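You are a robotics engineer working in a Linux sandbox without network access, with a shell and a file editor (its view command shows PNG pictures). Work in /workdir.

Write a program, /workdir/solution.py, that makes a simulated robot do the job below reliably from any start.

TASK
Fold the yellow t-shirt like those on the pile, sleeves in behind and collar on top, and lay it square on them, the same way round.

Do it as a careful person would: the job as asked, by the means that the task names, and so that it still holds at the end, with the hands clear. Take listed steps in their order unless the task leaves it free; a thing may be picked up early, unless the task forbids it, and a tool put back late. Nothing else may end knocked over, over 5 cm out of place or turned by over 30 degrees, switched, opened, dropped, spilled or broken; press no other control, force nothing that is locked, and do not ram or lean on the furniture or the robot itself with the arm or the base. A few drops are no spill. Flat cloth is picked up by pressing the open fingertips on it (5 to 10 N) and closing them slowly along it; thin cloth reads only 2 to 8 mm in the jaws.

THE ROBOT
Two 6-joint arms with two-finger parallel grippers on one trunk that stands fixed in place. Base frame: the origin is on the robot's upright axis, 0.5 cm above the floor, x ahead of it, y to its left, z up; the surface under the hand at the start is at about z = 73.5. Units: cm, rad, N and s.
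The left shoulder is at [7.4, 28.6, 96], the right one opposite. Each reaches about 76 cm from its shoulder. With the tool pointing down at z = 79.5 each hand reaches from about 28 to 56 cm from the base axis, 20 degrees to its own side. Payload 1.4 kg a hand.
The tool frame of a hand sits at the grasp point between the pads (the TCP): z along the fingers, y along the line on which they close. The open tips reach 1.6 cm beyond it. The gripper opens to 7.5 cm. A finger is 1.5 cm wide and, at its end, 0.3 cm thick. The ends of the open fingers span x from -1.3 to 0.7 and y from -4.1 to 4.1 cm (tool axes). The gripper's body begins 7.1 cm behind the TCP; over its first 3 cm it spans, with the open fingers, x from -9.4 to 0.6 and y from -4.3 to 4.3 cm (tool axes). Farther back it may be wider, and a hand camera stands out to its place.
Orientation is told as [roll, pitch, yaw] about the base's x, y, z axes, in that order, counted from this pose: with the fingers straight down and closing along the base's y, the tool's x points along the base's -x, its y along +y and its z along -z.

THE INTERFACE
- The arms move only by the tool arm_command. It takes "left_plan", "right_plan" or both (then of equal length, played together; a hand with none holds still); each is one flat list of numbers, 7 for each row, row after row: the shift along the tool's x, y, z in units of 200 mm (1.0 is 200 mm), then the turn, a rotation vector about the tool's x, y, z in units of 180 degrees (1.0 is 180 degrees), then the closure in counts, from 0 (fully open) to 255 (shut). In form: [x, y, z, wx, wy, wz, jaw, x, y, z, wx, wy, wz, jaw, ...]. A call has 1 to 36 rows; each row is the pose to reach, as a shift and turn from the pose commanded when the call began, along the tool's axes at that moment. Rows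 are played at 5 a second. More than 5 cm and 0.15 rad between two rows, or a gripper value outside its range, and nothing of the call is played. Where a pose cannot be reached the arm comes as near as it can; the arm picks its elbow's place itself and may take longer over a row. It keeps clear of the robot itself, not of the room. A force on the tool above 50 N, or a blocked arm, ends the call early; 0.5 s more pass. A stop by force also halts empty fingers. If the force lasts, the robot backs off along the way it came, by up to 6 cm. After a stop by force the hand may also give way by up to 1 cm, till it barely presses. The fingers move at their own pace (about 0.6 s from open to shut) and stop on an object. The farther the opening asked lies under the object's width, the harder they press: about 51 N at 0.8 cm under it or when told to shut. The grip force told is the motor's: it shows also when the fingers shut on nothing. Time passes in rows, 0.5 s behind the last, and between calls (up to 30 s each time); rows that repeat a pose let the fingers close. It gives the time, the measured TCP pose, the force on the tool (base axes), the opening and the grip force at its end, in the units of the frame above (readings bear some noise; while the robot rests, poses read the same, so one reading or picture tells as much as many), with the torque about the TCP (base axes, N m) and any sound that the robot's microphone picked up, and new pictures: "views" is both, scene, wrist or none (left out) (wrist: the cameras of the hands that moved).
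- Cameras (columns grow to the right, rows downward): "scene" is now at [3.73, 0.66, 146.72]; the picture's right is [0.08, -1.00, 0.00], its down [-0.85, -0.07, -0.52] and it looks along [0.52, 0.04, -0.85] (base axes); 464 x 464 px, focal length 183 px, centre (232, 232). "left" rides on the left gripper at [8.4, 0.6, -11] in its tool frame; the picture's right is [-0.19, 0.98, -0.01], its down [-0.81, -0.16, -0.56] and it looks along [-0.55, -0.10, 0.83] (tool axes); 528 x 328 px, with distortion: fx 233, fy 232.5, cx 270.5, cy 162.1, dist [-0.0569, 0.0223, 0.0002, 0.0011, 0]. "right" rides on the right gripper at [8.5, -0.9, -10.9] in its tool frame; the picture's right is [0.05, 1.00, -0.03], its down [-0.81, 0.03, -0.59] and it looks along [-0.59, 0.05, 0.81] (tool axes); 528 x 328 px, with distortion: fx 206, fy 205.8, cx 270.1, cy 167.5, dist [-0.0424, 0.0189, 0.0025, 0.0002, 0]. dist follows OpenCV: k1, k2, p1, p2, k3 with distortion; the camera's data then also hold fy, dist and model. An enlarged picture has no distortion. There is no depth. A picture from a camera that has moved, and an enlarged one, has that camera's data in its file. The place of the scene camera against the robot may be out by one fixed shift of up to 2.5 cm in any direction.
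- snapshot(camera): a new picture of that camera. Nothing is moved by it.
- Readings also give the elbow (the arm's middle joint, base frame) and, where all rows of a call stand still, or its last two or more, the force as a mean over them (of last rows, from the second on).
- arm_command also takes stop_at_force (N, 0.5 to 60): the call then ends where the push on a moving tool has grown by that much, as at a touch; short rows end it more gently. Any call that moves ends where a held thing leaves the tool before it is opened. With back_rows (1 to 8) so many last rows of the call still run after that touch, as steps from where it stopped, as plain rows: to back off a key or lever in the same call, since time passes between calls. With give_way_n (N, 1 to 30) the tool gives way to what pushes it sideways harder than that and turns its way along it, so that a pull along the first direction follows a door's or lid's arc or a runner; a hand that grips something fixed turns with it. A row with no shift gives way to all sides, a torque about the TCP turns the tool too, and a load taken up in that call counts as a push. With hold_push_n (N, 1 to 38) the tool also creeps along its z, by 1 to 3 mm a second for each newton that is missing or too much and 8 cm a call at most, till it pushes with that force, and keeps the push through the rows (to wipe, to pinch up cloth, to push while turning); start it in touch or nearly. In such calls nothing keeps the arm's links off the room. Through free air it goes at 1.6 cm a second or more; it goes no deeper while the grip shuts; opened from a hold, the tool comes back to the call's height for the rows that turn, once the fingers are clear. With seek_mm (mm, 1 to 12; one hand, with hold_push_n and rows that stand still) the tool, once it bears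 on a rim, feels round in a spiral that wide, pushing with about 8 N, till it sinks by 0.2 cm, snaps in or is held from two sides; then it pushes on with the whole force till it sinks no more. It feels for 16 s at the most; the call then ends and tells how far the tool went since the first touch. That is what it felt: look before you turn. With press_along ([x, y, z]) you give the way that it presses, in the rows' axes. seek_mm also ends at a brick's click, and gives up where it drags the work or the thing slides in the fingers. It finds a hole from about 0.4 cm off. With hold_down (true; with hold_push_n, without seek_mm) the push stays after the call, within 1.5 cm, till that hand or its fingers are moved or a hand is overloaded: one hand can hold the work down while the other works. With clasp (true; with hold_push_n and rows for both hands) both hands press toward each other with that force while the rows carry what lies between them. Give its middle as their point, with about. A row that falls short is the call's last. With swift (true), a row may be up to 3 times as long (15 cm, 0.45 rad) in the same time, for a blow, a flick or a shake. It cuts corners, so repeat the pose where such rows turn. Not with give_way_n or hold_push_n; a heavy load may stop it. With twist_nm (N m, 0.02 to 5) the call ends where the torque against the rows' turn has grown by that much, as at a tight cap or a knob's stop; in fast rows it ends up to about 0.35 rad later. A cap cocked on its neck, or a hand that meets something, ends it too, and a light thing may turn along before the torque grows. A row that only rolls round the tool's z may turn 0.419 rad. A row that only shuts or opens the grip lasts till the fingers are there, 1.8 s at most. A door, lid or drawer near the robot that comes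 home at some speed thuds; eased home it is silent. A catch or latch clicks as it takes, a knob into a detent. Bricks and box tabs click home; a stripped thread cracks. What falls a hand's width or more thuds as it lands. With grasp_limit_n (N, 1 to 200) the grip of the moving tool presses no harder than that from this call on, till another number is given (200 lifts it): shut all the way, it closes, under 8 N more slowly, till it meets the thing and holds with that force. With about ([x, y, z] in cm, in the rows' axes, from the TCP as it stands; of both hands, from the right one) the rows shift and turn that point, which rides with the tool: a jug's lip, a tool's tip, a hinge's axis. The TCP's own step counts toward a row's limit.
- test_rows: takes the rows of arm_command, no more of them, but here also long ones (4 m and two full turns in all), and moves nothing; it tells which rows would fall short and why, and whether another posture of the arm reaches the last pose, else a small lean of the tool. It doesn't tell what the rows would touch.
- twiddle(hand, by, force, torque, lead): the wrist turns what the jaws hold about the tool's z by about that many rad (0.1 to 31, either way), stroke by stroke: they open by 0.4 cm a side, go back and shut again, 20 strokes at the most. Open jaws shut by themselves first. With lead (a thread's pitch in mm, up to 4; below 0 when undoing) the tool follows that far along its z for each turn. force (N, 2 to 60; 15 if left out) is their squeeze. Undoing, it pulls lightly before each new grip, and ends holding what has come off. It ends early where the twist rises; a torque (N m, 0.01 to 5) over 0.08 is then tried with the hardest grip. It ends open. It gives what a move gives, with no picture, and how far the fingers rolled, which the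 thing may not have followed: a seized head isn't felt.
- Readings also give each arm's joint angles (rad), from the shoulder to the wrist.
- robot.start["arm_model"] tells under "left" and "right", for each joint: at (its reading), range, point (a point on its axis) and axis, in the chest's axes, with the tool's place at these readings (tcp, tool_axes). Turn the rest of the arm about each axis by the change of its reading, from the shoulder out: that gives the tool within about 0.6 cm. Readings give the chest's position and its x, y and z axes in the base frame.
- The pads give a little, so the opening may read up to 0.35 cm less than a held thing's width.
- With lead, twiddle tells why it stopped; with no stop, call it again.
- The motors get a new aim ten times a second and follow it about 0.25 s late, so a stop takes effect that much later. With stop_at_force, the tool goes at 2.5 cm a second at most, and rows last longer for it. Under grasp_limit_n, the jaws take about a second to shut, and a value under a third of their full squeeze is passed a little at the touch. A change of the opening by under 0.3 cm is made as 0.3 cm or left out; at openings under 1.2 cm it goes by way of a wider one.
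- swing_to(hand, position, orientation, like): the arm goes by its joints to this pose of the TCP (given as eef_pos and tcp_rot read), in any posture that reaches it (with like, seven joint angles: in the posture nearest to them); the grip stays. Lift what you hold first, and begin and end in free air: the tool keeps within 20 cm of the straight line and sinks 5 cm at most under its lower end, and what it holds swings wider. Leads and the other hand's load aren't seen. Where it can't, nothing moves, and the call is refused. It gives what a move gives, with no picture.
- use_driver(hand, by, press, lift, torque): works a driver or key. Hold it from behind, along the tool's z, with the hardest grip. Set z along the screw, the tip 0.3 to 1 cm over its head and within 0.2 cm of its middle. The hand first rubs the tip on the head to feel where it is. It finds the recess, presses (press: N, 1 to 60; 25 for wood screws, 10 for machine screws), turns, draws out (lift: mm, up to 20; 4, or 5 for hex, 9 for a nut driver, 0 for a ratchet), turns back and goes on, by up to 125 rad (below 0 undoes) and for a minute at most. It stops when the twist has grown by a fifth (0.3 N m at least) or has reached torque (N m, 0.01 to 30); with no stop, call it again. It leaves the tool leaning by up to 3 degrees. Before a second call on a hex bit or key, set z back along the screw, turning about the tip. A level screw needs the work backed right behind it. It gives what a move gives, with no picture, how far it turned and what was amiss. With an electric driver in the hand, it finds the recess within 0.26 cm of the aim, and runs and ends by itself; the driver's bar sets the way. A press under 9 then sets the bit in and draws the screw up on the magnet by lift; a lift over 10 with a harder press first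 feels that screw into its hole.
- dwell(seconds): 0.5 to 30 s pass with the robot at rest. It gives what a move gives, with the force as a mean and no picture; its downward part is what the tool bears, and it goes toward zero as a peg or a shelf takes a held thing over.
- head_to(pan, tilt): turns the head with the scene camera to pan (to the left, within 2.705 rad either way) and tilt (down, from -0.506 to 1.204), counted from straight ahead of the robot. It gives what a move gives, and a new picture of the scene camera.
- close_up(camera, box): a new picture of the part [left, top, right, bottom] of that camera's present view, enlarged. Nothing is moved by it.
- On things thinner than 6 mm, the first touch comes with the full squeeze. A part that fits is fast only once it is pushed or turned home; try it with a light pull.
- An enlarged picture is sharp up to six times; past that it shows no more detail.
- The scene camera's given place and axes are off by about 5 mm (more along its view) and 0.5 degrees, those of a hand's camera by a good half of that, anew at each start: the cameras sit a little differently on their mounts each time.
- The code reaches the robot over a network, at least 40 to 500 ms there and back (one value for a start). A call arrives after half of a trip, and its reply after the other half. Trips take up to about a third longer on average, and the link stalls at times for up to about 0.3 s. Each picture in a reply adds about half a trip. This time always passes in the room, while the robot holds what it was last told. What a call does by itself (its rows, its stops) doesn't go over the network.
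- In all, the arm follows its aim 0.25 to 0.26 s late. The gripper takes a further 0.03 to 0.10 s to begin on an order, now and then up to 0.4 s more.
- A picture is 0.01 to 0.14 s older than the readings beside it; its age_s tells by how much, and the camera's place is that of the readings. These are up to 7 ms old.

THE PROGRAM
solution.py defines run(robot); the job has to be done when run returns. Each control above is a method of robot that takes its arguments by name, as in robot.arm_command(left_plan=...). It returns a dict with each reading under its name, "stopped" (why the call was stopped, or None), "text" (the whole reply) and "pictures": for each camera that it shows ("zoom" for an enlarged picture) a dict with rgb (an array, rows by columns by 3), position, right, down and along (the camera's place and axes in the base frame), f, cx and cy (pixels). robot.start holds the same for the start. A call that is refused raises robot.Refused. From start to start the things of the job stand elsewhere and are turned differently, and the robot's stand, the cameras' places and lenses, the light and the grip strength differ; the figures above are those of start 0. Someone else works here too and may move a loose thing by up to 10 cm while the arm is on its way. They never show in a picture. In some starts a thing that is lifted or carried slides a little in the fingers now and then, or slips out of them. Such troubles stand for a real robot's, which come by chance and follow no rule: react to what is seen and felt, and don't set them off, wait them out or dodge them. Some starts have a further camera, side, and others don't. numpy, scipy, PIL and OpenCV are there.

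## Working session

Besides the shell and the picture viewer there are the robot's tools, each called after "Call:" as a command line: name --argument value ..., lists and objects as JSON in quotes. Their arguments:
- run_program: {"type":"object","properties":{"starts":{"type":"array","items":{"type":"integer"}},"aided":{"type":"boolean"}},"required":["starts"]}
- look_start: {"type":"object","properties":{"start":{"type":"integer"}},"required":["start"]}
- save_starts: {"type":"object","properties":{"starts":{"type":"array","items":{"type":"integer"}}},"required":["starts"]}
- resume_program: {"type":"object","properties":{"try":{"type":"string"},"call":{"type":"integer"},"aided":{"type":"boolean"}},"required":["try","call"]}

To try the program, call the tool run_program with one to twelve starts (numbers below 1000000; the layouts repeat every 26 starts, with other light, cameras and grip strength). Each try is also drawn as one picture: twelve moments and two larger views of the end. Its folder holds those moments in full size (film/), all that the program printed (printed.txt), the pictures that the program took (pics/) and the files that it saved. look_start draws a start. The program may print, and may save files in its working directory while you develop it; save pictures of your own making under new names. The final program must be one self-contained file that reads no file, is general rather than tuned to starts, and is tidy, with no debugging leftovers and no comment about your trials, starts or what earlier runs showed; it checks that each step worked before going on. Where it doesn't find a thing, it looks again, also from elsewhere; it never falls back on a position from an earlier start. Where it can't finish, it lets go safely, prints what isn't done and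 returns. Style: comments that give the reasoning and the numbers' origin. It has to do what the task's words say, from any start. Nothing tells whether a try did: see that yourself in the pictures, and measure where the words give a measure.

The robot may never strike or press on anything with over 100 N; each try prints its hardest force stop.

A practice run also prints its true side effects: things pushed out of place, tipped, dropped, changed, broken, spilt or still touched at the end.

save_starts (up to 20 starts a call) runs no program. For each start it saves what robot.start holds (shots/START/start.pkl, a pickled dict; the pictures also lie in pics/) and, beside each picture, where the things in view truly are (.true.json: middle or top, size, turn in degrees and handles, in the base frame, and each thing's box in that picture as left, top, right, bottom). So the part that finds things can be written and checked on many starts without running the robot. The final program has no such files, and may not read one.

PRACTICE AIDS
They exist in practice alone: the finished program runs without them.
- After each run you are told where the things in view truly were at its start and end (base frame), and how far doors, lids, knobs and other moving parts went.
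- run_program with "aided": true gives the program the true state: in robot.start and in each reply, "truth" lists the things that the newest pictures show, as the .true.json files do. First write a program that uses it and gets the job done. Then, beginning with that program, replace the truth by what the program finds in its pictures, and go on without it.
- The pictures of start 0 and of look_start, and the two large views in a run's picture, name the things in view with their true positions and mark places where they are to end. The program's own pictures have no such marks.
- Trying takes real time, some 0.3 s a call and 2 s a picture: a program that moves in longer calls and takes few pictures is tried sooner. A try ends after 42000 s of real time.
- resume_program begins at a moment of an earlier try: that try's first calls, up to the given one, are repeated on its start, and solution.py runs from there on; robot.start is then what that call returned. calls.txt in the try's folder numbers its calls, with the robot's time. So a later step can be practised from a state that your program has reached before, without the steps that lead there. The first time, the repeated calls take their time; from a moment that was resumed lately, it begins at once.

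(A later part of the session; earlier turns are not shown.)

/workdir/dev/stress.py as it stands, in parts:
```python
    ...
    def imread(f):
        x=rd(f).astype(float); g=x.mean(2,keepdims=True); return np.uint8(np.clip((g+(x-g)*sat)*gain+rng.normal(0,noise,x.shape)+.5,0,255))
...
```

```bash
cd /workdir; sed -n 520,1000p solution.py
```

```text
        ends = np.array([[np.median(self.border(axis, sign)[1]) for sign in (-1, 1)] for axis in (0, 1)])
        self.frame = Frame(self.frame.at(*ends.mean(1)), self.frame.yaw)
        self.points = self.frame.local(points)
        self.length, self.width = ends[:, 1] - ends[:, 0] + plan.CELL

    def border(self, axis, sign):
        """Places along one side, without its round corners, and how far the garment reaches at each."""
        places = np.linspace(*np.percentile(self.points[:, 1 - axis], (10, 90)), 15)
        return places, np.array([reach(self.points, axis, sign, across) for across in places])


def collar_scores(plan, block):
    """For each side of a folded shirt, from +u to the left, how dark the arcs of a collar's seams show there."""
    angle, radius = np.meshgrid(np.linspace(-1, 1, 40), np.arange(2, 8, .1))  # the collar is 10 to 14 cm across
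    scores = []
    for quarter, half in enumerate((block.length / 2, block.width / 2) * 2):
        frame = Frame(block.frame.at(0, 0, .7), block.frame.yaw + quarter * np.pi / 2)  # the top bulges over the rim
        arcs = frame.at(half) + np.dstack([-radius * np.cos(angle), radius * np.sin(angle), 0 * angle]) @ frame.axes.T
        darkest = []
        for view in plan.views:
            shade, clear = (np.array([view.sample(layer, arcs + frame.v * v) for v in (-.5, 0, .5)])
                            for layer in (view.shade, view.clear & getattr(view, plan.garment) & ~view.printed))
            dips = ndimage.gaussian_filter1d(shade, 6, axis=1) - ndimage.gaussian_filter1d(shade, 1.5, axis=1)
            darkest.append(np.median(dips * (ndimage.minimum_filter1d(clear, 21, axis=1) > .5), axis=2).max())
        scores.append(np.mean(darkest))
    return np.array(scores)


# ---------------------------------------------------------------- handling cloth

class Handler(Hands):
    """Looks at cloth, slides it, pinches it and folds it.  A spot is a point with the tool's axes for it."""

    table = 73.5  # as stated; calibration finds the true height

    def above(self, x, y, height):
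        return np.array([x, y, self.table + height])

    def aside(self, hand):
        self.go({hand: (self.above(32, 34 * SIDE[hand], 24), tool(-.6 * SIDE[hand], .2), OPEN)})

    def survey(self, middle, height):
        """The plan of the shirt near a point, from both sides and from the front."""
        for _ in range(3):
            x, y = np.clip(middle[:2], (36, -10), (54, 10))  # where both arms have room
            views = []
            for back, out, yaw, tilt in ((0, 20, -1.57, 0), (min(12, x - 28), 13, -.3, .1)):
                self.go({hand: (self.above(x - back, y + out * side, 22.5), tool(yaw * side, tilt), OPEN)
                         for hand, side in SIDE.items()})
                views += [self.look(hand) for hand in HANDS]
            plan = Plan(views, self.above(*middle[:2], height), 36)
            if plan.area > LEAST_AREA and np.linalg.norm(plan.inside.mean(0) - plan.middle) < 9:
                return plan
            # Look again where a part of it showed, or else from the opposite end of the arms' room.
            middle = plan.inside.mean(0) if plan.area > LEAST_AREA / 3 else np.array([54 if x < 45 else 36, -y])
        raise Failed('the shirt is not to be seen')

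    def circle(self, middle, height, garment):
        """The plan of a folded garment, from three sides with the right hand."""
        middle, arm, views = self.above(*middle[:2], height), self.arm['right'], []
        for yaw in arm.bearing(middle) + np.array([1.6, 0, -1.6]) * np.copysign(1, arm.twist(*arm.wish[:2])):
            self.go({'right': (Frame(middle, yaw).at(-5.5, 0, 19), tool(yaw, -.15), OPEN)})
            views.append(self.look('right'))
        return Plan(views, middle, 22, garment)

    def check_unmoved(self, plan, hands, radius=10):
        for hand in hands:
            if plan.change(self.look(hand), self.where(hand)[0], radius) > 18:  # square cm: more than a curled corner
                raise Again(f'the {plan.garment} has moved')

    def set_down(self, plan, spots, opening):
        """Press the open fingertips on each hand's spot; returns the spots at the height felt."""
        self.go({hand: (point + UP * 7, turn, opening) for hand, (point, turn) in spots.items()})
        self.move({hand: [(point + UP * 3, turn, opening)] for hand, (point, turn) in spots.items()}, 1.8)
        self.check_unmoved(plan, spots)
        # Friction leaves the joints some millimetres short of their aim, as the readings show.
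        spots = {hand: (point + (point - self.where(hand)[0]) * [.6, .6, 0], turn)
                 for hand, (point, turn) in spots.items()}
        self.move({hand: [(*spot, opening), (*spot, opening, 6)] for hand, spot in spots.items()}, 1)
        for depth in (.4, .8, 1.2):  # the cameras give the height only to some millimetres
            self.move({hand: [(point - UP * depth, turn, opening, 6)]
                       for hand, (point, turn) in spots.items() if not self.touching(hand)}, 1)
        return {hand: (np.r_[point[:2], self.where(hand)[0][2]], turn) for hand, (point, turn) in spots.items()}

    def pinch(self, plan, spots, outward, opening, least=.12, thickness=0.):
        """Gather cloth until the jaws read at least `least`.

        One finger holds the cloth down on the spot while the other comes in from `outward`, so the garment is not
        dragged; with no such direction both close on the spot.
        """
        # The outer finger is set lower, to reach the table while the other stands on the cloth.
        lean = rot(np.cross(UP, outward) * thickness / opening)
        spots = {hand: (point, lean @ turn) for hand, (point, turn) in spots.items()}
        for force, enough in ((8, least), (9, least), (10, HELD)):  # flat cloth takes 5 to 10 N
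            middles = {hand: (point + outward * opening / 2, turn) for hand, (point, turn) in spots.items()}
            down = self.set_down(plan, middles, opening)
            gaps = (*np.arange(opening, 1.2, -.6), 0)  # under 1.2 cm a small step would first open the jaws
            self.move({hand: [(point + outward * (gap - opening) / 2, turn, gap, force) for gap in gaps]
                       for hand, (point, turn) in down.items()})
            # A hand that has too little goes again: farther in, wider and harder.
            spots = {hand: (point - outward * .4, turn)
                     for hand, (point, turn) in spots.items() if self.gap(hand) < enough}
            if not spots:
                return
            self.move({hand: [(down[hand][0] + UP * z, down[hand][1], opening) for z in (.3, 4)] for hand in spots}, 1)
            opening = min(opening + .9, OPEN)
        raise Again('the fingers do not catch the cloth')

    def haul(self, ways, pace=2.):
        """Move with cloth in the jaws."""
        self.move(ways, pace)
        if any(self.gap(hand) < HELD for hand in ways):
            raise Again('the cloth slipped out of the fingers')

    def let_go(self):
        """Bring down what the hands hold, open them and lift them clear, each toward its own side."""
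        for arm in self.arm.values():
            arm.resume(self.reading)
        holding = {hand: arm.wish[:2] for hand, arm in self.arm.items() if HELD < self.gap(hand) < 1.5}
        self.move({hand: [(np.minimum(tip, self.above(*tip[:2], 7)), turn, 0)]  # just clear of the pile
                   for hand, (tip, turn) in holding.items()}, 2)
        low = {hand: arm.wish[:2] for hand, arm in self.arm.items() if arm.wish[0][2] < self.table + 12}
        self.move({hand: [(tip + [0, out * SIDE[hand], z], turn, max(self.gap(hand), 4))
                          for out, z in ((0, 1), (0, 4), (3, 10))] for hand, (tip, turn) in low.items()}, 2)

    def slide(self, plan, start, goal, holds, force):
        """Slide what lies in one frame to another under the open fingertips.

        holds: hand -> (its place in the frame, the tool's yaw half way, its tilt at first and at last).
        """
        swing = wrap(goal.yaw - start.yaw)
        ways = {hand: [(start.toward(goal, part).at(*place), tool(yaw + swing * (part - .5), tilt))
                       for part, tilt in zip(np.linspace(0, 1, 17), np.linspace(*tilts, 17))]
                for hand, (place, yaw, *tilts) in holds.items()}
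        down = self.set_down(plan, {hand: way[0] for hand, way in ways.items()}, OPEN)
        self.move({hand: [(np.r_[point[:2], down[hand][0][2]], turn, OPEN, force) for point, turn in way]
                   for hand, way in ways.items()}, 2.5)
        self.move({hand: [(way[-1][0] + [0, out * SIDE[hand], z], way[-1][1], OPEN) for out, z in ((0, 3), (3, 9))]
                   for hand, way in ways.items()})

    def pat(self, spots, force, opening=OPEN, lift=4):
        """Press on each hand's spots in turn, opening the fingers fully there; cloth keeps a crease that is pressed."""
        self.go({hand: (row[0][0] + UP * 7, row[0][1], opening) for hand, row in spots.items()})
        spread = [(0, gap, force) for gap in np.arange(OPEN, opening - .1, -1.2)[::-1]]
        pat = (lift, opening, 0), *((0, opening, press) for press in (0, force / 3, force)), *spread, (lift, OPEN, 0)
        self.move({hand: [(point + UP * z, turn, gap, press) for point, turn in row for z, gap, press in pat]
                   + [(row[-1][0] + UP * 8, row[-1][1], OPEN)] for hand, row in spots.items()}, 1.7)

    def fold_over(self, spots, ends, heights, dip=0.):
        """Carry the pinched edge over in an arc, let it go, and stroke what the jaws had gathered flat."""
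        arcs, strokes = {}, {}
        for hand, (point, turn) in spots.items():
            span = ends[hand] - point
            ahead = span * [1, 1, 0] / np.linalg.norm(span[:2])
            arcs[hand] = [(point + span * (1 - np.cos(a)) / 2 + UP * heights[hand] * np.sin(a),
                           rot(np.cross(ahead, UP) * .1 * a) @ turn, 0) for a in np.linspace(0, np.pi, 11)[1:]]
            strokes[hand] = [(ends[hand] + ahead * far + UP * z, arcs[hand][-1][1], 2.5)
                             for far, z in ((.5, .3 - dip), (5, .5 - dip), (5, 8))]
        try:
            self.haul(arcs)
        except Again:
            # Past the top of the arc the cloth falls the right way by itself; before it, what is still held goes back.
            done = min(np.argmin([np.linalg.norm(pose[0] - self.where(hand)[0]) for pose in arc])
                       for hand, arc in arcs.items())
            self.move({hand: arc[done:] if done > 5 else arc[done::-1] for hand, arc in arcs.items()}, 2)
            if done <= 5:
                raise
        self.move(strokes, 2)


# ---------------------------------------------------------------- the job

class Job(Handler):
    """The steps of the job.  Each begins with the latest plan of the shirt and ends with a new one."""

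    def work(self):
        """Take the steps in turn; where one goes wrong, let go, look again and repeat it."""
        on_table = [self.turn_over, self.fold_second_side, self.crease_sides,
                    self.fold_in_half, self.crease_fold, self.lay_on_pile]
        self.undone = [self.calibrate, self.find_pile, *on_table, self.smooth, self.check_result]
        troubles = 0
        while self.undone:
            try:
                if troubles:
                    self.let_go()
                    if self.undone[0] in on_table:
                        self.plan = self.survey(self.plan.inside.mean(0), self.plan.middle[2] - self.table)
                self.undone[0]()
                self.undone, troubles = self.undone[1:], 0
            except Again as trouble:
                troubles += 1
                if troubles > 3:
                    raise
                print(f'Looking again: {trouble}.')

    def calibrate(self):
        """Find the flat shirt, the table's height and the arms' errors."""
        # x, y to the hand's own side, height, yaw, tilt, roll: all over the room ahead, so that every joint turns.
        tour = [(33, 20, 20, -.8, .2, 0), (42, 17, 20, -1.57, 0, 0), (54, 12, 17, -2, .1, 0),
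                (48, -5, 14, -1.4, 0, 0), (44, -14, 15, .8, 0, 0), (32, -8, 13, .5, .2, 0),
                (31, 2, 22, 0, .3, 0), (44, 4, 18, 0, 0, 0), (34, 14, 14, 0, .1, -.4)]
        views = []
        for hand, other in (HANDS, HANDS[::-1]):
            self.aside(other)
            side = SIDE[hand]
            for x, y, height, yaw, tilt, roll in tour:
                self.move({hand: [(self.above(x, y * side, height), tool(yaw * side, tilt, roll * side), OPEN)]})
                views.append(self.look(hand))
        views = [view for view in views if len(view.outline()) > 30]
        if len(views) < 12:
            raise Again('the shirt is not to be seen')
        errors, shirt, self.cut, misses = adjust(views, self.table)
        if np.percentile(misses, 80) > 1.5:  # pixels; a shirt that lies still fits within half of one
            raise Again('the pictures of the shirt do not agree')
        self.table = shirt.origin[2] - .3  # less the cloth's thickness
        for hand, error in zip(HANDS, errors):
            self.arm[hand].correct(error)
        self.plan = Plan(views, shirt.at(self.cut.length / 2), 36)

    def find_pile(self, near=None):
        """Find the pile's place, size and way round: roughly from high up, then from close by."""
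        self.aside('left')
        for shift in (0, 0, 7, -4):
            if near is None:
                views = []
                for x, y, yaw in ((36 + shift, -28, -1.3), (30 + shift, -42, -.5)):
                    self.go({'right': (self.above(x, y, 26), tool(yaw, .2), OPEN)})
                    views.append(self.look('right'))
                plan = Plan(views, self.above(40, -40, PILE_RIM), 35, 'pile', .4)  # all that this hand reaches
                if plan.area < .4 * LEAST_AREA:
                    continue
                near = plan.inside.mean(0)
            plan, near = self.circle(near, PILE_RIM, 'pile'), None
            if plan.area < LEAST_AREA:
                continue
            blocks = [Block(plan, yaw) for yaw in (0, .8)]  # together they cover every turn of a near square
            block = min(blocks, key=lambda block: np.ptp(block.points[:, :2], axis=0).prod())
            scores, near = collar_scores(plan, block), block.frame.origin
            if np.linalg.norm(near - plan.middle) < 4 and scores.max() > 1.5 * np.sort(scores)[-2]:
                self.pile_plan, self.pile = plan, Block(plan, wrap(block.frame.yaw + scores.argmax() * np.pi / 2))
                self.fold = self.pile.width / 2 + .4  # from the shirt's middle to a side fold; a plan trims round rims
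                return
        raise Failed('the pile and its collar are not to be made out')

    def turn_sideways(self):
        """Slide the shirt round, collar to the left: only then can both hands take the same side of it."""
        goal = Frame(self.above(46, 2, .3), np.radians(80))  # the middle of what both hands reach
        for _ in range(3):
            if self.plan.area < .85 * self.cut.area:  # with one side folded in it would cover 0.7 of its cut
                raise Failed('the shirt no longer lies flat')
            self.shirt = self.cut.place(self.plan.edge(), np.arange(0, 2 * np.pi, np.pi / 4))
            middle = Frame(self.shirt.at(self.cut.length / 2), self.shirt.yaw)
            if middle.near(goal, 5, .35):
                return
            # Held far apart, across its middle, the shirt turns as a whole.
            holds = {'left': ((10, 10), -.3, .3, .1), 'right': ((-12, -6), .4, 0, .2)}
            self.slide(self.plan, middle, goal, holds, 5)
            self.plan = self.survey(goal.origin, .4)
        raise Failed('the shirt does not slide round')

    def turn_over(self):
        """Lift the shirt by the near side's fold line, so that this side drops behind, and lay it face down."""
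        self.turn_sideways()
        shirt, line = self.shirt, self.fold + 1.5  # the ridge in the jaws later falls inward by its height
        stations = {'left': self.cut.length - 4.8, 'right': 2.5}  # just inside the sloping shoulder and the hem
        spots = {hand: (shirt.at(u, line), inward(hand, shirt.yaw - np.pi / 2, .2)) for hand, u in stations.items()}
        self.pinch(self.plan, spots, np.zeros(3), 5, least=.28)  # front and back together; the front alone reads 0.2
        lay = Frame(self.above(60, -17, 0), np.pi / 2)  # the fold ends as far out as both hands reach

        def way(*points, gap=0):
            """Points are (back from the end, height, lean); the lean keeps the wrists within reach."""
            return {hand: [(lay.at(u, back, z), rot(lay.u * -lean) @ inward(hand, 0, .2), gap)
                           for back, z, lean in points] for hand, u in stations.items()}

        # It touches down close to the robot and is drawn out a little farther than it hangs, which lays it taut.
        hang = line + self.cut.half[:, 1].max() - 3.3  # to the far cuff, less what the jaws have gathered
        self.haul({hand: [(point + UP * 3, turn, 0)] for hand, (point, turn) in spots.items()})
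        self.haul(way((22, 15, .2), (24, 26, .45), (28, hang + 4, .6), (37, hang + 4, .6)), 3)
        self.robot.dwell(seconds=1)  # for the swing to die down
        self.haul(way((34, hang, .6), (29, .89 * hang, .55), (21, .72 * hang, .5), (13, 15, .4), (6, 7, .35),
                      (2.5, 3, .35), (0, 1.3, .35)), 2.2)
        self.move(way((0, 1.7, .4), (-1, 4, .4), (-1, 10, .4), gap=3.3), 2.2)
        self.plan = self.survey(lay.at(self.cut.length / 2, 16), .4)
        self.shirt = Frame(lay.at(0, line, .3), lay.yaw)
        length, width, _ = np.ptp(self.shirt.local(self.plan.inside), axis=0)
        if max(abs(length - self.cut.length), abs(width - hang)) > 7:  # a sleeve left out would add 13
            raise Failed('the shirt did not come to lie flat with its side tucked under')

    def fold_second_side(self):
        """Fold the near side over onto the back, by its cuff and its hem corner."""
        # Count from the first fold, the far edge, and from the hem.
        local = self.shirt.local(self.plan.inside)
        hem, places = np.percentile(local[:, 0], 1), np.linspace(3, self.cut.length - 8, 9)
        slope, across = np.polyfit(places, [reach(local, 1, -1, hem + u) for u in places], 1)
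        frame = Frame(self.shirt.at(hem, across), self.shirt.yaw + slope)
        local = frame.local(self.plan.inside)
        out = local @ [.3, 1, 0]  # the cuff's upper end is the farthest point this way
        cuff, corner = local[out > out.max() - 1.5].mean(0), reach(local, 1, 1, 3) - 2.8
        # Each grip lies far enough inside the edges for a whole finger, even if the hand is a centimetre off.
        grips = {'left': (cuff[0] - .5, cuff[1] - 2.5), 'right': (reach(local, 0, -1, corner) + 2.1, corner)}
        # The new fold narrows the strip toward the hem, whose corners else show beside the shoulders in the end.
        line = np.poly1d([.07, self.pile.width - 1.15])
        grips = {hand: (u, v) for hand, (u, v) in grips.items() if v > line(u)}  # only what is not yet folded in
        spots = {hand: (frame.at(*grip), inward(hand, frame.yaw - np.pi / 2, .2)) for hand, grip in grips.items()}
        self.pinch(self.plan, spots, frame.v, 4.2)
        # The grips go to their mirror images in the fold, short by what its rounding takes up and the stroke adds;
        # the cuff also a little up, which leaves the shoulder its corner.
        extra = {'left': (1, 3, 1.6), 'right': (0, 1.8, 1.6)}
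        ends = {hand: frame.at(*np.add((u, 2 * line(u) - v, frame.local(self.where(hand)[0])[2]), extra[hand]))
                for hand, (u, v) in grips.items()}
        # An arc half as high as the flap is wide rolls it over without lifting the body.
        self.fold_over(spots, ends, {hand: .55 * max(v - line(u), 3) for hand, (u, v) in grips.items()})
        self.plan = self.survey(frame.at(self.cut.length / 2, self.fold), .5)
        strip = Block(self.plan, frame.yaw)
        if np.ptp(strip.points[:, 1]) > 2 * self.fold + 4.5:  # an open hem corner would add 6
            raise Again('the side does not stay folded')
        self.shirt = strip.frame

    def crease_sides(self):
        """Press both side folds flat, so that they stay shut when the shirt is lifted."""
        strip = Block(self.plan, self.plan.long_way(self.shirt.yaw))
        spots = {hand: [] for hand in HANDS}
        for edge in (1, -1):
            for far in (8.6, 12.4)[::edge]:  # half an opening apart: a fingertip every 4 cm, out to the ends
                for hand, side in SIDE.items():
                    point = strip.frame.at(far * side, reach(strip.points, 1, edge, far * side) - edge * 1.4)
                    spots[hand].append((point, tool(strip.frame.yaw - np.pi / 2, .15 - .15 * edge)))
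        self.pat(spots, 8)
        self.plan = self.survey(strip.frame.origin, .5)

    def turn_lengthwise(self):
        """Slide the strip round, hem toward the robot, so that the hands can take a corner each."""
        goal = Frame(self.above(45.8, 0, .5), -.05)  # the hem clear of the robot, the collar still within reach
        for _ in range(3):
            self.shirt = Block(self.plan, self.plan.long_way(self.shirt.yaw)).frame
            if self.shirt.near(goal, 2.5, .2):
                return
            # The cloth trails the fingers a little, and rucks ahead of them at the thin hem, which is therefore
            # held on its leading side.  The hands end in line, so each leans out to its own side.
            holds = {'left': ((10, 4.5, .5), -.3, .2, .45), 'right': ((-11.5, 1, .3), -.05, .3, -.4)}
            self.slide(self.plan, self.shirt, Frame(goal.at(-.8), goal.yaw - .05), holds, 4)
            self.shirt = goal
            self.plan = self.survey(goal.origin, .5)
        raise Failed('the folded strip does not slide round')

    def fold_in_half(self):
        """Fold the hem up onto the back of the collar, which shuts the sleeves in."""
        self.turn_lengthwise()
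        strip = Block(self.plan, self.shirt.yaw)
        frame, spots, ends = strip.frame, {}, {}
        neck = reach(strip.points, 0, 1, 0)
        hem = [reach(strip.points, 1, side, 3 - strip.length / 2) for side in (1, -1)]
        shoulders = [reach(strip.points, 1, side, neck - 5) for side in (1, -1)]
        half = max(np.ptp(hem) / 2 - 2, 5.4)  # any closer and the grippers would touch
        for hand, side in SIDE.items():
            v = np.mean(hem) + side * half
            spots[hand] = frame.at(reach(strip.points, 0, -1, v - side * .5) + 2.8, v), inward(hand, frame.yaw, .5)
            # Short of the neck by what the jaws hold and the stroke adds; spread, to keep the hem taut.
            ends[hand] = frame.at(neck - 4 + side * .3, np.mean(shoulders) + side * (half + .7), 3)
        self.pinch(self.plan, spots, -frame.u, 4.5, thickness=.4)
        self.fold_over(spots, ends, dict.fromkeys(HANDS, 8), 1.5)
        self.plan = self.survey(frame.at(8), 1)
        if Block(self.plan, frame.yaw).length > .8 * strip.length:
            raise Again('the hem did not come over')

    def bundle(self):
        """The folded shirt on the table, if it is about the size of those on the pile."""
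        bundle = Block(self.plan, self.shirt.yaw)
        if max(abs(bundle.length - self.pile.length), abs(bundle.width - self.pile.width)) > 2 * NEAT:
            raise Failed(f'the folded shirt measures {bundle.length:.0f} by {bundle.width:.0f} cm, unlike the pile')
        return bundle

    def crease_fold(self):
        """Press the cross fold flat, so that the jaws later take all its layers."""
        bundle = self.bundle()
        self.aside('left')
        spots = [(bundle.frame.at(1.8 - bundle.length / 2, v), tool(bundle.frame.yaw)) for v in (3.2, 0, -3.2)]
        self.pat({'right': spots}, 6)
        self.plan = self.survey(bundle.frame.origin, 1)

    def lay_down(self, frame, turn, hang):
        """Lay the hanging bundle down with its grip at a frame's origin, and draw the jaws out over its fold."""
        def pose(ahead, z, gap=0):
            # The tool leans as the cloth comes level, as far as its camera stays clear of the pile.
            return frame.at(ahead, 0, z), rot(frame.v * np.interp(ahead, (2, hang), (-.6, 0))) @ turn, gap

        # The collar lands just beyond its place and the hand goes round it in a quarter circle.
        arc = [(hang + 4, hang - .5)]
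        arc += [(hang * (1 - np.sin(a)), 2 + (hang - 3) * np.cos(a)) for a in np.linspace(0, 1.3, 7)]
        ahead, z = arc[-1]
        leave = (ahead - .5, z, 3), (-3, z + .5, 4), (-4.5, z + 2, 4), (-4.5, 11, 4)
        try:
            self.move({'right': [pose(*point) for point in arc]}, 1.5)
            self.move({'right': [pose(*point) for point in leave]}, 2)
        except Again:  # it is down by now, and the next look tells how it lies
            self.let_go()

    def lay_on_pile(self):
        """Take the bundle by the middle of its fold, turn it round as it hangs and lay it down from the collar on.

        Only the right hand reaches the pile, and a bundle that is dragged onto it would ruck the top shirt.
        """
        self.find_pile(self.pile.frame.origin)
        bundle, arm = self.bundle(), self.arm['right']
        grip = reach(bundle.points, 0, -1, 0) + 6.6  # deep enough to catch the sleeves, which else swing out
        hang = bundle.points[:, 0].max() - grip

        # Of the two ways to hold the tool, take the one that keeps the wrist nearer its middle at both ends.
        def twist(quarter):
            return max(abs(frame.yaw + sign * quarter - arm.bearing(frame.at(grip)))
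                       for frame, sign in ((bundle.frame, 1), (self.pile.frame, -1)))

        quarter = min((np.pi / 2, -np.pi / 2), key=twist)
        # The two sides are not folded alike: the bundle hangs straight from half a centimetre left of its middle.
        here = Frame(bundle.frame.at(grip, .5), bundle.frame.yaw)
        spot = here.origin, tool(here.yaw + quarter)
        self.pinch(self.plan, {'right': spot}, -here.u, OPEN, least=.25, thickness=.6)
        # The jaws read about 0.9.  Each further layer in them (0.1) takes half a centimetre from what hangs.
        taken = 5 * (np.clip(self.gap('right'), .7, 1.2) - .9)
        there = Frame(self.pile.frame.at(grip - .4 + taken), self.pile.frame.yaw)  # hanging lengthens it by 0.8
        upright = rot(here.v * .1) @ self.where('right')[1]  # without the pinch's lean
        swing = there.yaw - here.yaw - 2 * quarter
        lift = [(here.at(ahead, 0, z), upright, 0) for ahead, z in ((0, 3), (3, .6 * hang), (3, hang + 5))]
        points = np.linspace(lift[-1][0], there.at(hang + 4, 0, hang + 4), 7)
        across = [(point, rot(UP * yaw) @ upright, 0) for point, yaw in zip(points, np.linspace(0, swing, 7))]
        self.haul({'right': lift})
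        self.haul({'right': across[1:]}, 2.5)
        self.robot.dwell(seconds=.5)  # for the swing to die down
        try:
            self.check_unmoved(self.pile_plan, ['right'], 30)
        except Again:  # the bundle hides too much of the pile to find it anew, so it goes back to the table first
            self.haul({'right': across[::-1]}, 2.5)
            self.lay_down(Frame(here.at(-hang, 0, -2), here.yaw), upright, hang)  # right under where it hangs
            raise
        self.lay_down(there, across[-1][1], hang)

    def on_pile(self):
        """The plan of the shirt on the pile."""
        plan = self.circle(self.pile.frame.origin, PILE_RIM + 1.5, 'shirt')
        if plan.area < LEAST_AREA:
            raise Again('the shirt is not on the pile')
        return plan

    def smooth(self):
        """Press out what the jaws and the hanging left in the top of the shirt; lightly, or the pile would slide."""
        plan = self.on_pile()
        frame, arm = Block(plan, self.pile.frame.yaw).frame, self.arm['right']
        turn = min((tool(frame.yaw), tool(frame.yaw + np.pi)), key=lambda turn: abs(arm.twist(frame.origin, turn)))
        places = (4, 0), (-1, 0), (-6, 0), (-6.5, 2.7), (-2, 2.7), (-2, -2.7), (-6.5, -2.7)  # most round the grip
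        self.pat({'right': [(frame.at(u, v, -.5), turn) for u, v in places]}, 3, opening=5, lift=7)

    def check_result(self):
        """Measure the shirt on the pile against the limits for a neat fold."""
        plan = self.on_pile()
        bundle = Block(plan, self.pile.frame.yaw)
        size = np.array([bundle.length, bundle.width])
        excess = np.abs(size - [self.pile.length, self.pile.width])
        edges = np.abs(self.pile.frame.local(bundle.frame.origin)[:2]) + excess / 2
        sticking = np.abs(bundle.points[:, :2]).max(0) - size / 2
        print(f'The shirt lies on the pile: its size is off by {excess.max():.1f} cm, its edges by up to '
              f'{edges.max():.1f} cm, and cloth sticks out by up to {sticking.max():.1f} cm.')
        if max(*excess, *edges) > NEAT or sticking.max() > STICKING:
            raise Failed('it does not lie there neatly')
        if collar_scores(plan, bundle).argmax() != 0:
            raise Failed('its collar does not show where the pile has its own')


def run(robot):
    job = Job(robot)
    try:
        job.work()
    except (Failed, robot.Refused, ValueError, IndexError) as trouble:  # the last two: a picture too empty to measure
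        print(f'Not done: {", ".join(step.__name__.replace("_", " ") for step in job.undone)} ({trouble}).')
    try:
        job.let_go()
        for hand in HANDS:
            job.aside(hand)
    except (Failed, robot.Refused) as trouble:
        print(f'The hands are not clear of the work ({trouble}).')
```

View /workdir/runs/042_start224/film.png

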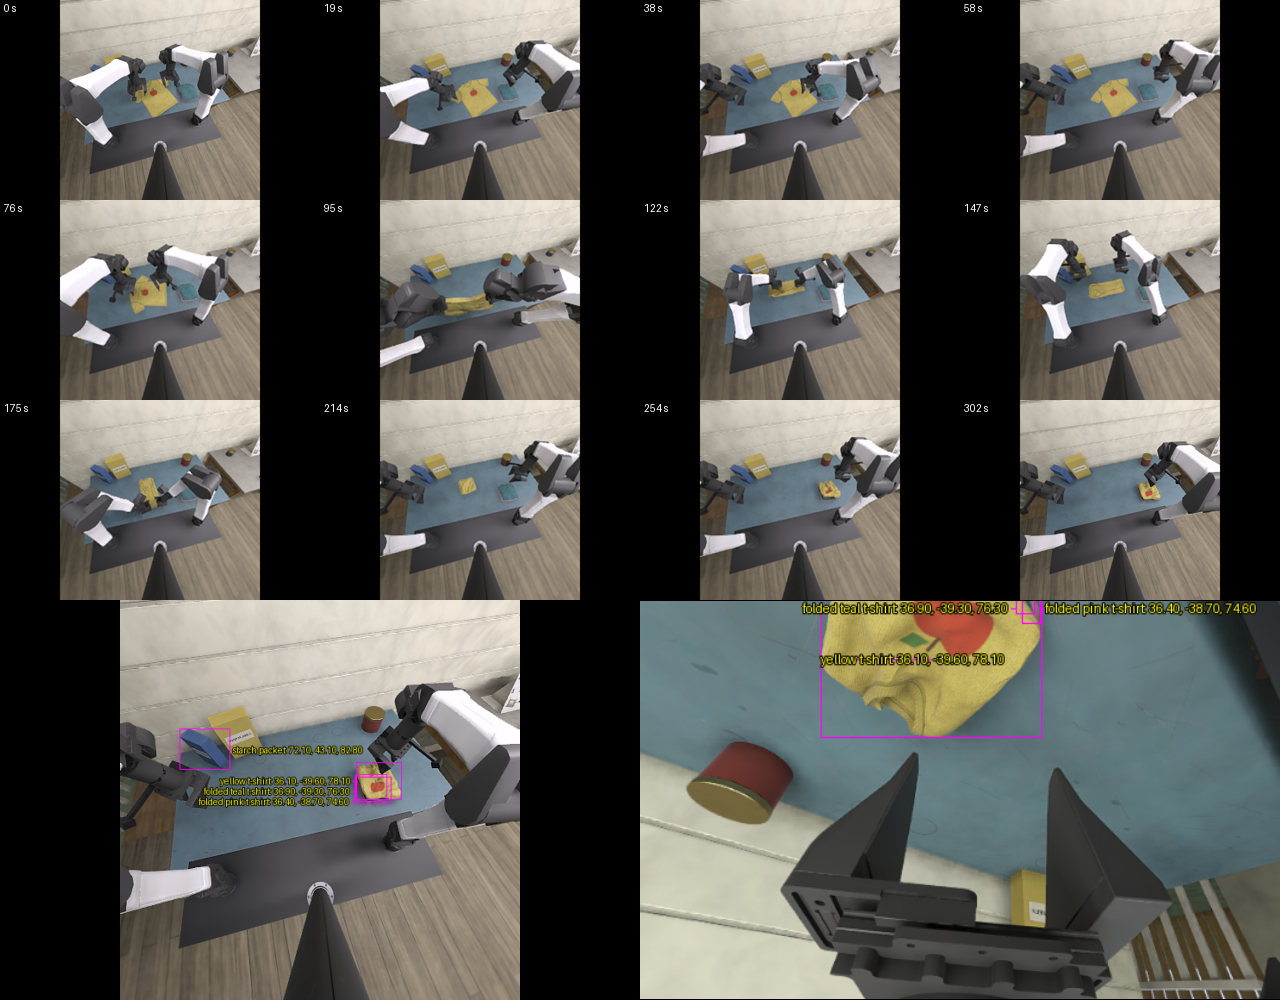

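```bash
cd /workdir; ls runs/042_start224 runs/042_start224/pics runs/042_start224/film; cat dev/plain.py; cat dev/fin2.py; head -5 runs/042_start224/calls.txt; wc runs/042_start224/calls.txt
```

```text
runs/042_start224:
cal.pkl
calls.txt
film
film.png
pics
printed.txt
solution.py

runs/042_start224/film:
00_0s.png
01_19s.png
02_38s.png
03_58s.png
04_76s.png
05_95s.png
06_122s.png
07_147s.png
08_175s.png
09_214s.png
10_254s.png
11_302s.png

runs/042_start224/pics:
000_left.json
000_left.png
000_right.json
000_right.png
000_scene.json
000_scene.png
003_left.json
003_left.png
006_left.json
006_left.png
008_left.json
008_left.png
010_left.json
010_left.png
013_left.json
013_left.png
015_left.json
015_left.png
017_left.json
017_left.png
019_left.json
019_left.png
022_left.json
022_left.png
025_right.json
025_right.png
028_right.json
028_right.png
030_right.json
030_right.png
032_right.json
032_right.png
035_right.json
035_right.png
037_right.json
037_right.png
039_right.json
039_right.png
041_right.json
041_right.png
044_right.json
044_right.png
048_right.json
048_right.png
050_right.json
050_right.png
053_right.json
053_right.png
055_right.json
055_right.png
058_right.json
058_right.png
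061_left.json
061_left.png
062_right.json
062_right.png
069_left.json
069_left.png
070_right.json
070_right.png
073_left.json
073_left.png
074_right.json
074_right.png
077_left.json
077_left.png
078_right.json
078_right.png
091_left.json
091_left.png
092_right.json
092_right.png
095_left.json
095_left.png
096_right.json
096_right.png
099_left.json
099_left.png
100_right.json
100_right.png
108_left.json
108_left.png
109_right.json
109_right.png
112_left.json
112_left.png
113_right.json
113_right.png
120_left.json
120_left.png
121_right.json
121_right.png
123_left.json
123_left.png
124_right.json
124_right.png
127_left.json
127_left.png
128_right.json
128_right.png
135_left.json
135_left.png
136_right.json
136_right.png
138_left.json
138_left.png
139_right.json
139_right.png
142_left.json
142_left.png
143_right.json
143_right.png
151_left.json
151_left.png
152_right.json
152_right.png
154_left.json
154_left.png
155_right.json
155_right.png
161_left.json
161_left.png
162_right.json
162_right.png
164_left.json
164_left.png
165_right.json
165_right.png
169_right.json
169_right.png
171_right.json
171_right.png
173_right.json
173_right.png
176_right.json
176_right.png
184_right.json
184_right.png
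188_right.json
188_right.png
190_right.json
190_right.png
193_right.json
193_right.png
202_right.json
202_right.png
204_right.json
204_right.png
206_right.json
206_right.png
# Views of a run of the clean build (needs save_starts of that start)
from replay import *
class Plain:
    def __init__(s,name):
        s.d=f'/workdir/runs/{name}/'; s.start=pickle.load(open(f'/workdir/shots/{name.split("start")[-1]}/start.pkl','rb')); s.arm={h:Arm(s.start,h) for h in HANDS}
        s.files={h:sorted(glob.glob(s.d+f'pics/*_{h}.png'))[1:] for h in HANDS}
        s.mount={h:View(s.start['pictures'][h],s.start,s.arm[h]).mount for h in HANDS}
        if not os.path.exists(s.d+'cal.pkl'):
            views=[v for v in (s.view(h,i) for h in HANDS for i in range(9)) if len(v.outline())>30]; e,sh,cut,m=adjust(views,73.5); assert np.percentile(m,80)<1,m
            pickle.dump((e,sh.origin[2]-.3),open(s.d+'cal.pkl','wb'))
        e,s.table=pickle.load(open(s.d+'cal.pkl','rb'))
        for h,x in zip(HANDS,e): s.arm[h].error=x
    def view(s,h,i):
        f=s.files[h][i]; c=json.load(open(f[:-4]+'.json')); c['rgb']=cv2.imread(f)[...,::-1].copy(); a=s.arm[h]
        R=np.array([c[k] for k in('right','down','along')]).T@s.mount[h][1].T; U,_,V=np.linalg.svd(R); R=U@V; p=c['position']-R@s.mount[h][0]
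        def miss(q): t,r,_=a.chain(q); return np.r_[t-p,20*(r-R).ravel()]
        q=min((least_squares(miss,np.r_[a.bearing(p),.6,1.2,.9,1.57,w],bounds=(a.range[:,0]-.3,a.range[:,1]+.3)) for w in(-1.5,0,1.5)),key=lambda f:f.cost).x
        M=R@np.diag([-1.,1,-1]); rpy=[np.arctan2(M[2,1],M[2,2]),-np.arcsin(M[2,0]),np.arctan2(M[1,0],M[0,0])]; J=np.zeros(7); J[a.real]=q
        return View(c,{h+'_eef_pos':p,h+'_tcp_rot':rpy,h+'_joint angles':J,h+'_opening':7.5},a)
# fin2.py RUN: end states of a clean-build run, in the pile's frame, and the film's last large view
from plain import *
import sys,re
from multiprocessing import Pool
def one(d):
    s=d.split('start')[-1]
    if 'lies on' not in open(d+'/printed.txt').read(): return s,np.zeros((216,216,3),np.uint8)
    r=Plain(d.split('/')[-1]); n=len(r.files['right']); views=[r.view('right',i) for i in range(n-3,n)]; pv=[r.view('right',i) for i in range(11,14)]
    c=Plan(pv,np.r_[36,-40,r.table+3],30,'pile').inside.mean(0); plan=Plan(pv,c,22,'pile')
    b=min((Block(plan,a) for a in(0,.8)),key=lambda b:np.ptp(b.points[:,:2],axis=0).prod()); P=Block(plan,wrap(b.frame.yaw+collar_scores(plan,b).argmax()*np.pi/2)); F=P.frame
    plan=Plan(views,F.at(0,0,1.5),22); B=Block(plan,F.yaw); L=F.local(plan.inside)[:,:2]; over=np.r_[-L.min(0),L.max(0)]-np.r_[-P.points.min(0)[:2],P.points.max(0)[:2]]
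    o=' '.join([s,'size %+.1f %+.1f'%(B.length-P.length,B.width-P.width),'off %+.1f %+.1f'%tuple(F.local(B.frame.origin)[:2]),'yaw %+3.0f'%np.degrees(wrap(B.frame.yaw-F.yaw)),'beyond pile (fold,right,collar,left) %+.1f %+.1f %+.1f %+.1f'%tuple(over)])
    t=np.arange(13.5,-13.5,-.125); G=F.at(0,0,1.8)+np.dstack([*np.meshgrid(t,t,indexing='ij'),np.zeros((len(t),)*2)])@F.axes.T; num=0; den=1e-9
    for v in views:
        w=(v.sample(v.clear,G)>.99)/np.linalg.norm(G-v.camera()[0],axis=2)**24*35.**24; num=num+v.sample(v.rgb,G)*w[...,None]; den=den+w
    im=num/den[...,None]; im=np.uint8(np.clip(im*200/np.percentile(im[...,1],90),0,255)).copy(); q=lambda u,v:(int(round((13.5-v)*8)),int(round((13.5-u)*8)))
    cv2.rectangle(im,q(P.length/2+.4,P.width/2+.4),q(-P.length/2-.4,-P.width/2-.4),(255,255,255),1); cv2.putText(im,s,(3,14),0,.5,(255,0,0),1); return o,im
with Pool(2) as p: R=p.map(one,sorted(glob.glob(f'/workdir/runs/{sys.argv[1]}_start*')))
print(*[r[0] for r in R],sep='\n'); show([r[1] for r in R],6)
1 1.8 s arm_command
2 3.9 s arm_command
3 3.9 s snapshot
4 5.8 s arm_command
5 5.8 s snapshot
 175  700 3784 runs/042_start224/calls.txt
```

```bash
cd /workdir/dev; cat replay.py | head -40; python - <<'E'
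import cv2,numpy as np
d='/workdir/runs/042_start224/pics/'
n=['073_left','095_left','112_left','127_left','138_left','139_right','151_left','162_right','188_right','190_right','204_right','206_right']
ims=[cv2.putText(cv2.resize(cv2.imread(d+x+'.png'),(440,273)),x,(5,20),0,.6,(0,0,255),2) for x in n]
cv2.imwrite('v.png',np.vstack([np.hstack(ims[i:i+3]) for i in range(0,12,3)]))
E
ls /workdir/runs/042_start230/pics/*.png | xargs -n1 basename | tr '\n' ' '
```

```text
import glob,json,pickle,os
for f in ('s1.py','s2.py'): exec(open('/workdir/dev/'+f).read())
from tools import show
np.set_printoptions(precision=2,suppress=True,linewidth=200)
class Run:
    def __init__(s,name):
        s.d=f'/workdir/runs/{name}/'; s.start=pickle.load(open(s.d+'start.pkl','rb')); s.rec=pickle.load(open(s.d+'log.pkl','rb'))
        s.arm={h:Arm(s.start,h) for h in HANDS}
        m=pickle.load(open(sorted(glob.glob(s.d+'mark_*.pkl'))[0],'rb')); s.table=m['table']; s.cut=Cut(m['half'])
        for h in HANDS: s.arm[h].error=m['error'][h]
        s.shots=[]; reading=dict(s.start)
        files={h:sorted(glob.glob(s.d+f'pics/*_{h}.png'))[1:] for h in HANDS}
        for r in s.rec:
            if r['call']=='arm_command': reading={**reading,**r}
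            if r['call']=='snapshot' and r['kw']['camera'] in HANDS: s.shots.append((r['n'],r['tag'],r['kw']['camera'],files[r['kw']['camera']].pop(0),reading))
    def view(s,shot):
        n,tag,h,f,reading=shot; c=json.load(open(f[:-4]+'.json')); c['rgb']=cv2.imread(f)[...,::-1].copy(); return View(c,reading,s.arm[h])
    def before(s,name,k,i=0):
        n=int(os.path.basename(sorted(glob.glob(s.d+f'd[0-9][0-9][0-9]_{name}.jpg'))[i])[1:4])
        return [s.view(x) for x in [x for x in s.shots if x[0]<=n][-k:]]
def picture(plan):
    return np.uint8(np.dstack([plan.share(lambda v:v.rgb[...,i]) for i in range(3)])).copy()
def dot(im,plan,p,col=(255,0,0)): cv2.drawMarker(im,tuple(int(round(x)) for x in ((plan.points[0,0]-p)/plan.CELL)[1::-1]),col,0,7,1)
000_left.png 000_right.png 000_scene.png 003_left.png 006_left.png 008_left.png 010_left.png 013_left.png 015_left.png 017_left.png 020_left.png 022_left.png 026_right.png 028_right.png 030_right.png 033_right.png 035_right.png 038_right.png 040_right.png 042_right.png 045_right.png 049_right.png 052_right.png 054_right.png 057_right.png 059_right.png 063_left.png 064_right.png 071_left.png 072_right.png 074_left.png 075_right.png 079_left.png 080_right.png 092_left.png 093_right.png 096_left.png 097_right.png 100_left.png 101_right.png 109_left.png 110_right.png 112_left.png 113_right.png 120_left.png 121_right.png 124_left.png 125_right.png 128_left.png 129_right.png 136_left.png 137_right.png 139_left.png 140_right.png 143_left.png 147_left.png 148_right.png 150_left.png 151_right.png 155_left.png 158_left.png 159_right.png 161_left.png 162_right.png 166_left.png 167_right.png 174_left.png 175_right.png 177_left.png 178_right.png 184_left.png 185_right.png 187_left.png 188_right.png 192_right.png 194_right.png 196_right.png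 199_right.png 206_right.png 211_right.png 213_right.png 215_right.png 224_right.png 226_right.png 228_right.png 
```

View /workdir/dev/v.png

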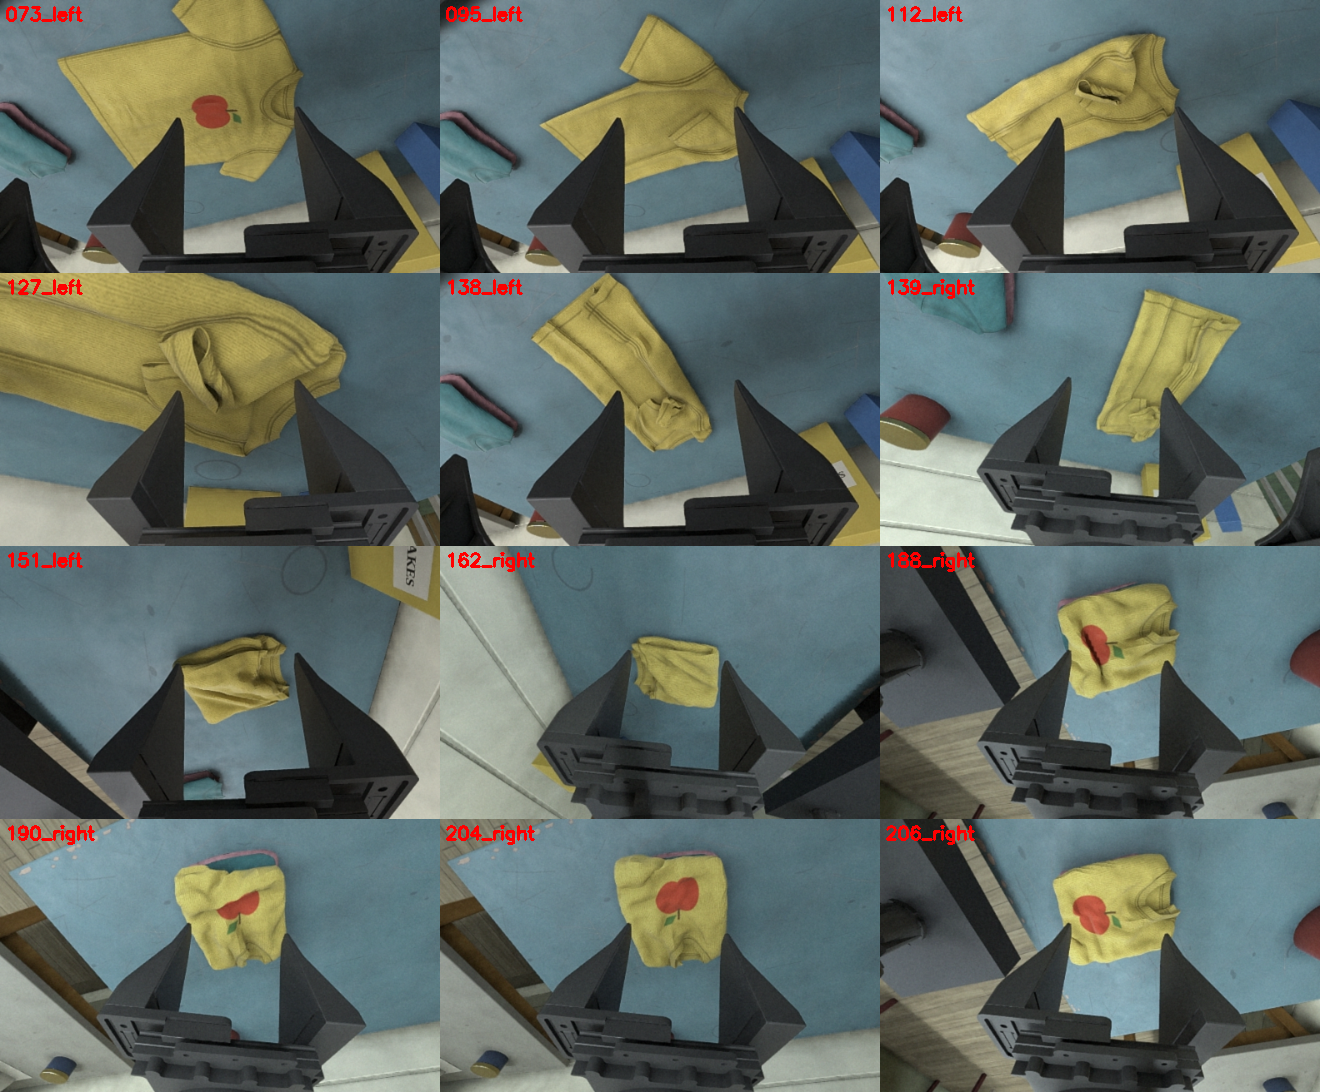

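```bash
cd /workdir/dev; awk '$2>165 && $2<200' ../runs/042_start224/calls.txt | tr '\n' ';'; echo; echo; awk '$2>165 && $2<200' ../runs/042_start225/calls.txt | tr '\n' ';'; python - <<'E'
import cv2,numpy as np
d='/workdir/runs/042_start%s.png'
n=['224/pics/142_left','224/pics/143_right','224/pics/152_right','230/pics/139_left','230/pics/143_left','230/pics/150_left','230/pics/155_left','230/pics/161_left','230/pics/166_left']
ims=[cv2.putText(cv2.resize(cv2.imread(d%x),(440,273)),x,(5,20),0,.6,(0,0,255),2) for x in n]
cv2.imwrite('v.png',np.vstack([np.hstack(ims[i:i+3]) for i in range(0,9,3)]))
E
```

```text
110 165.9 s arm_command;111 165.9 s snapshot;112 166.0 s snapshot;113 168.7 s arm_command;114 168.8 s snapshot;115 168.9 s snapshot;116 172.2 s arm_command;117 173.4 s arm_command;118 173.4 s snapshot;119 173.6 s snapshot;120 175.3 s arm_command;121 177.8 s arm_command;122 183.3 s arm_command;123 185.7 s arm_command;124 187.6 s arm_command;125 187.6 s snapshot;126 187.7 s snapshot;127 190.4 s arm_command;128 190.4 s snapshot;129 190.5 s snapshot;130 192.5 s arm_command;131 194.3 s arm_command;

108 167.0 s arm_command;109 168.5 s arm_command;110 173.2 s arm_command;111 173.4 s snapshot;112 173.6 s snapshot;113 176.6 s arm_command;114 176.7 s snapshot;115 176.9 s snapshot;116 180.4 s arm_command;117 181.7 s arm_command;118 181.9 s snapshot;119 182.2 s snapshot;120 184.1 s arm_command;121 186.7 s arm_command;122 192.4 s arm_command;123 195.1 s arm_command;124 197.1 s arm_command;125 197.3 s snapshot;126 197.5 s snapshot;
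```

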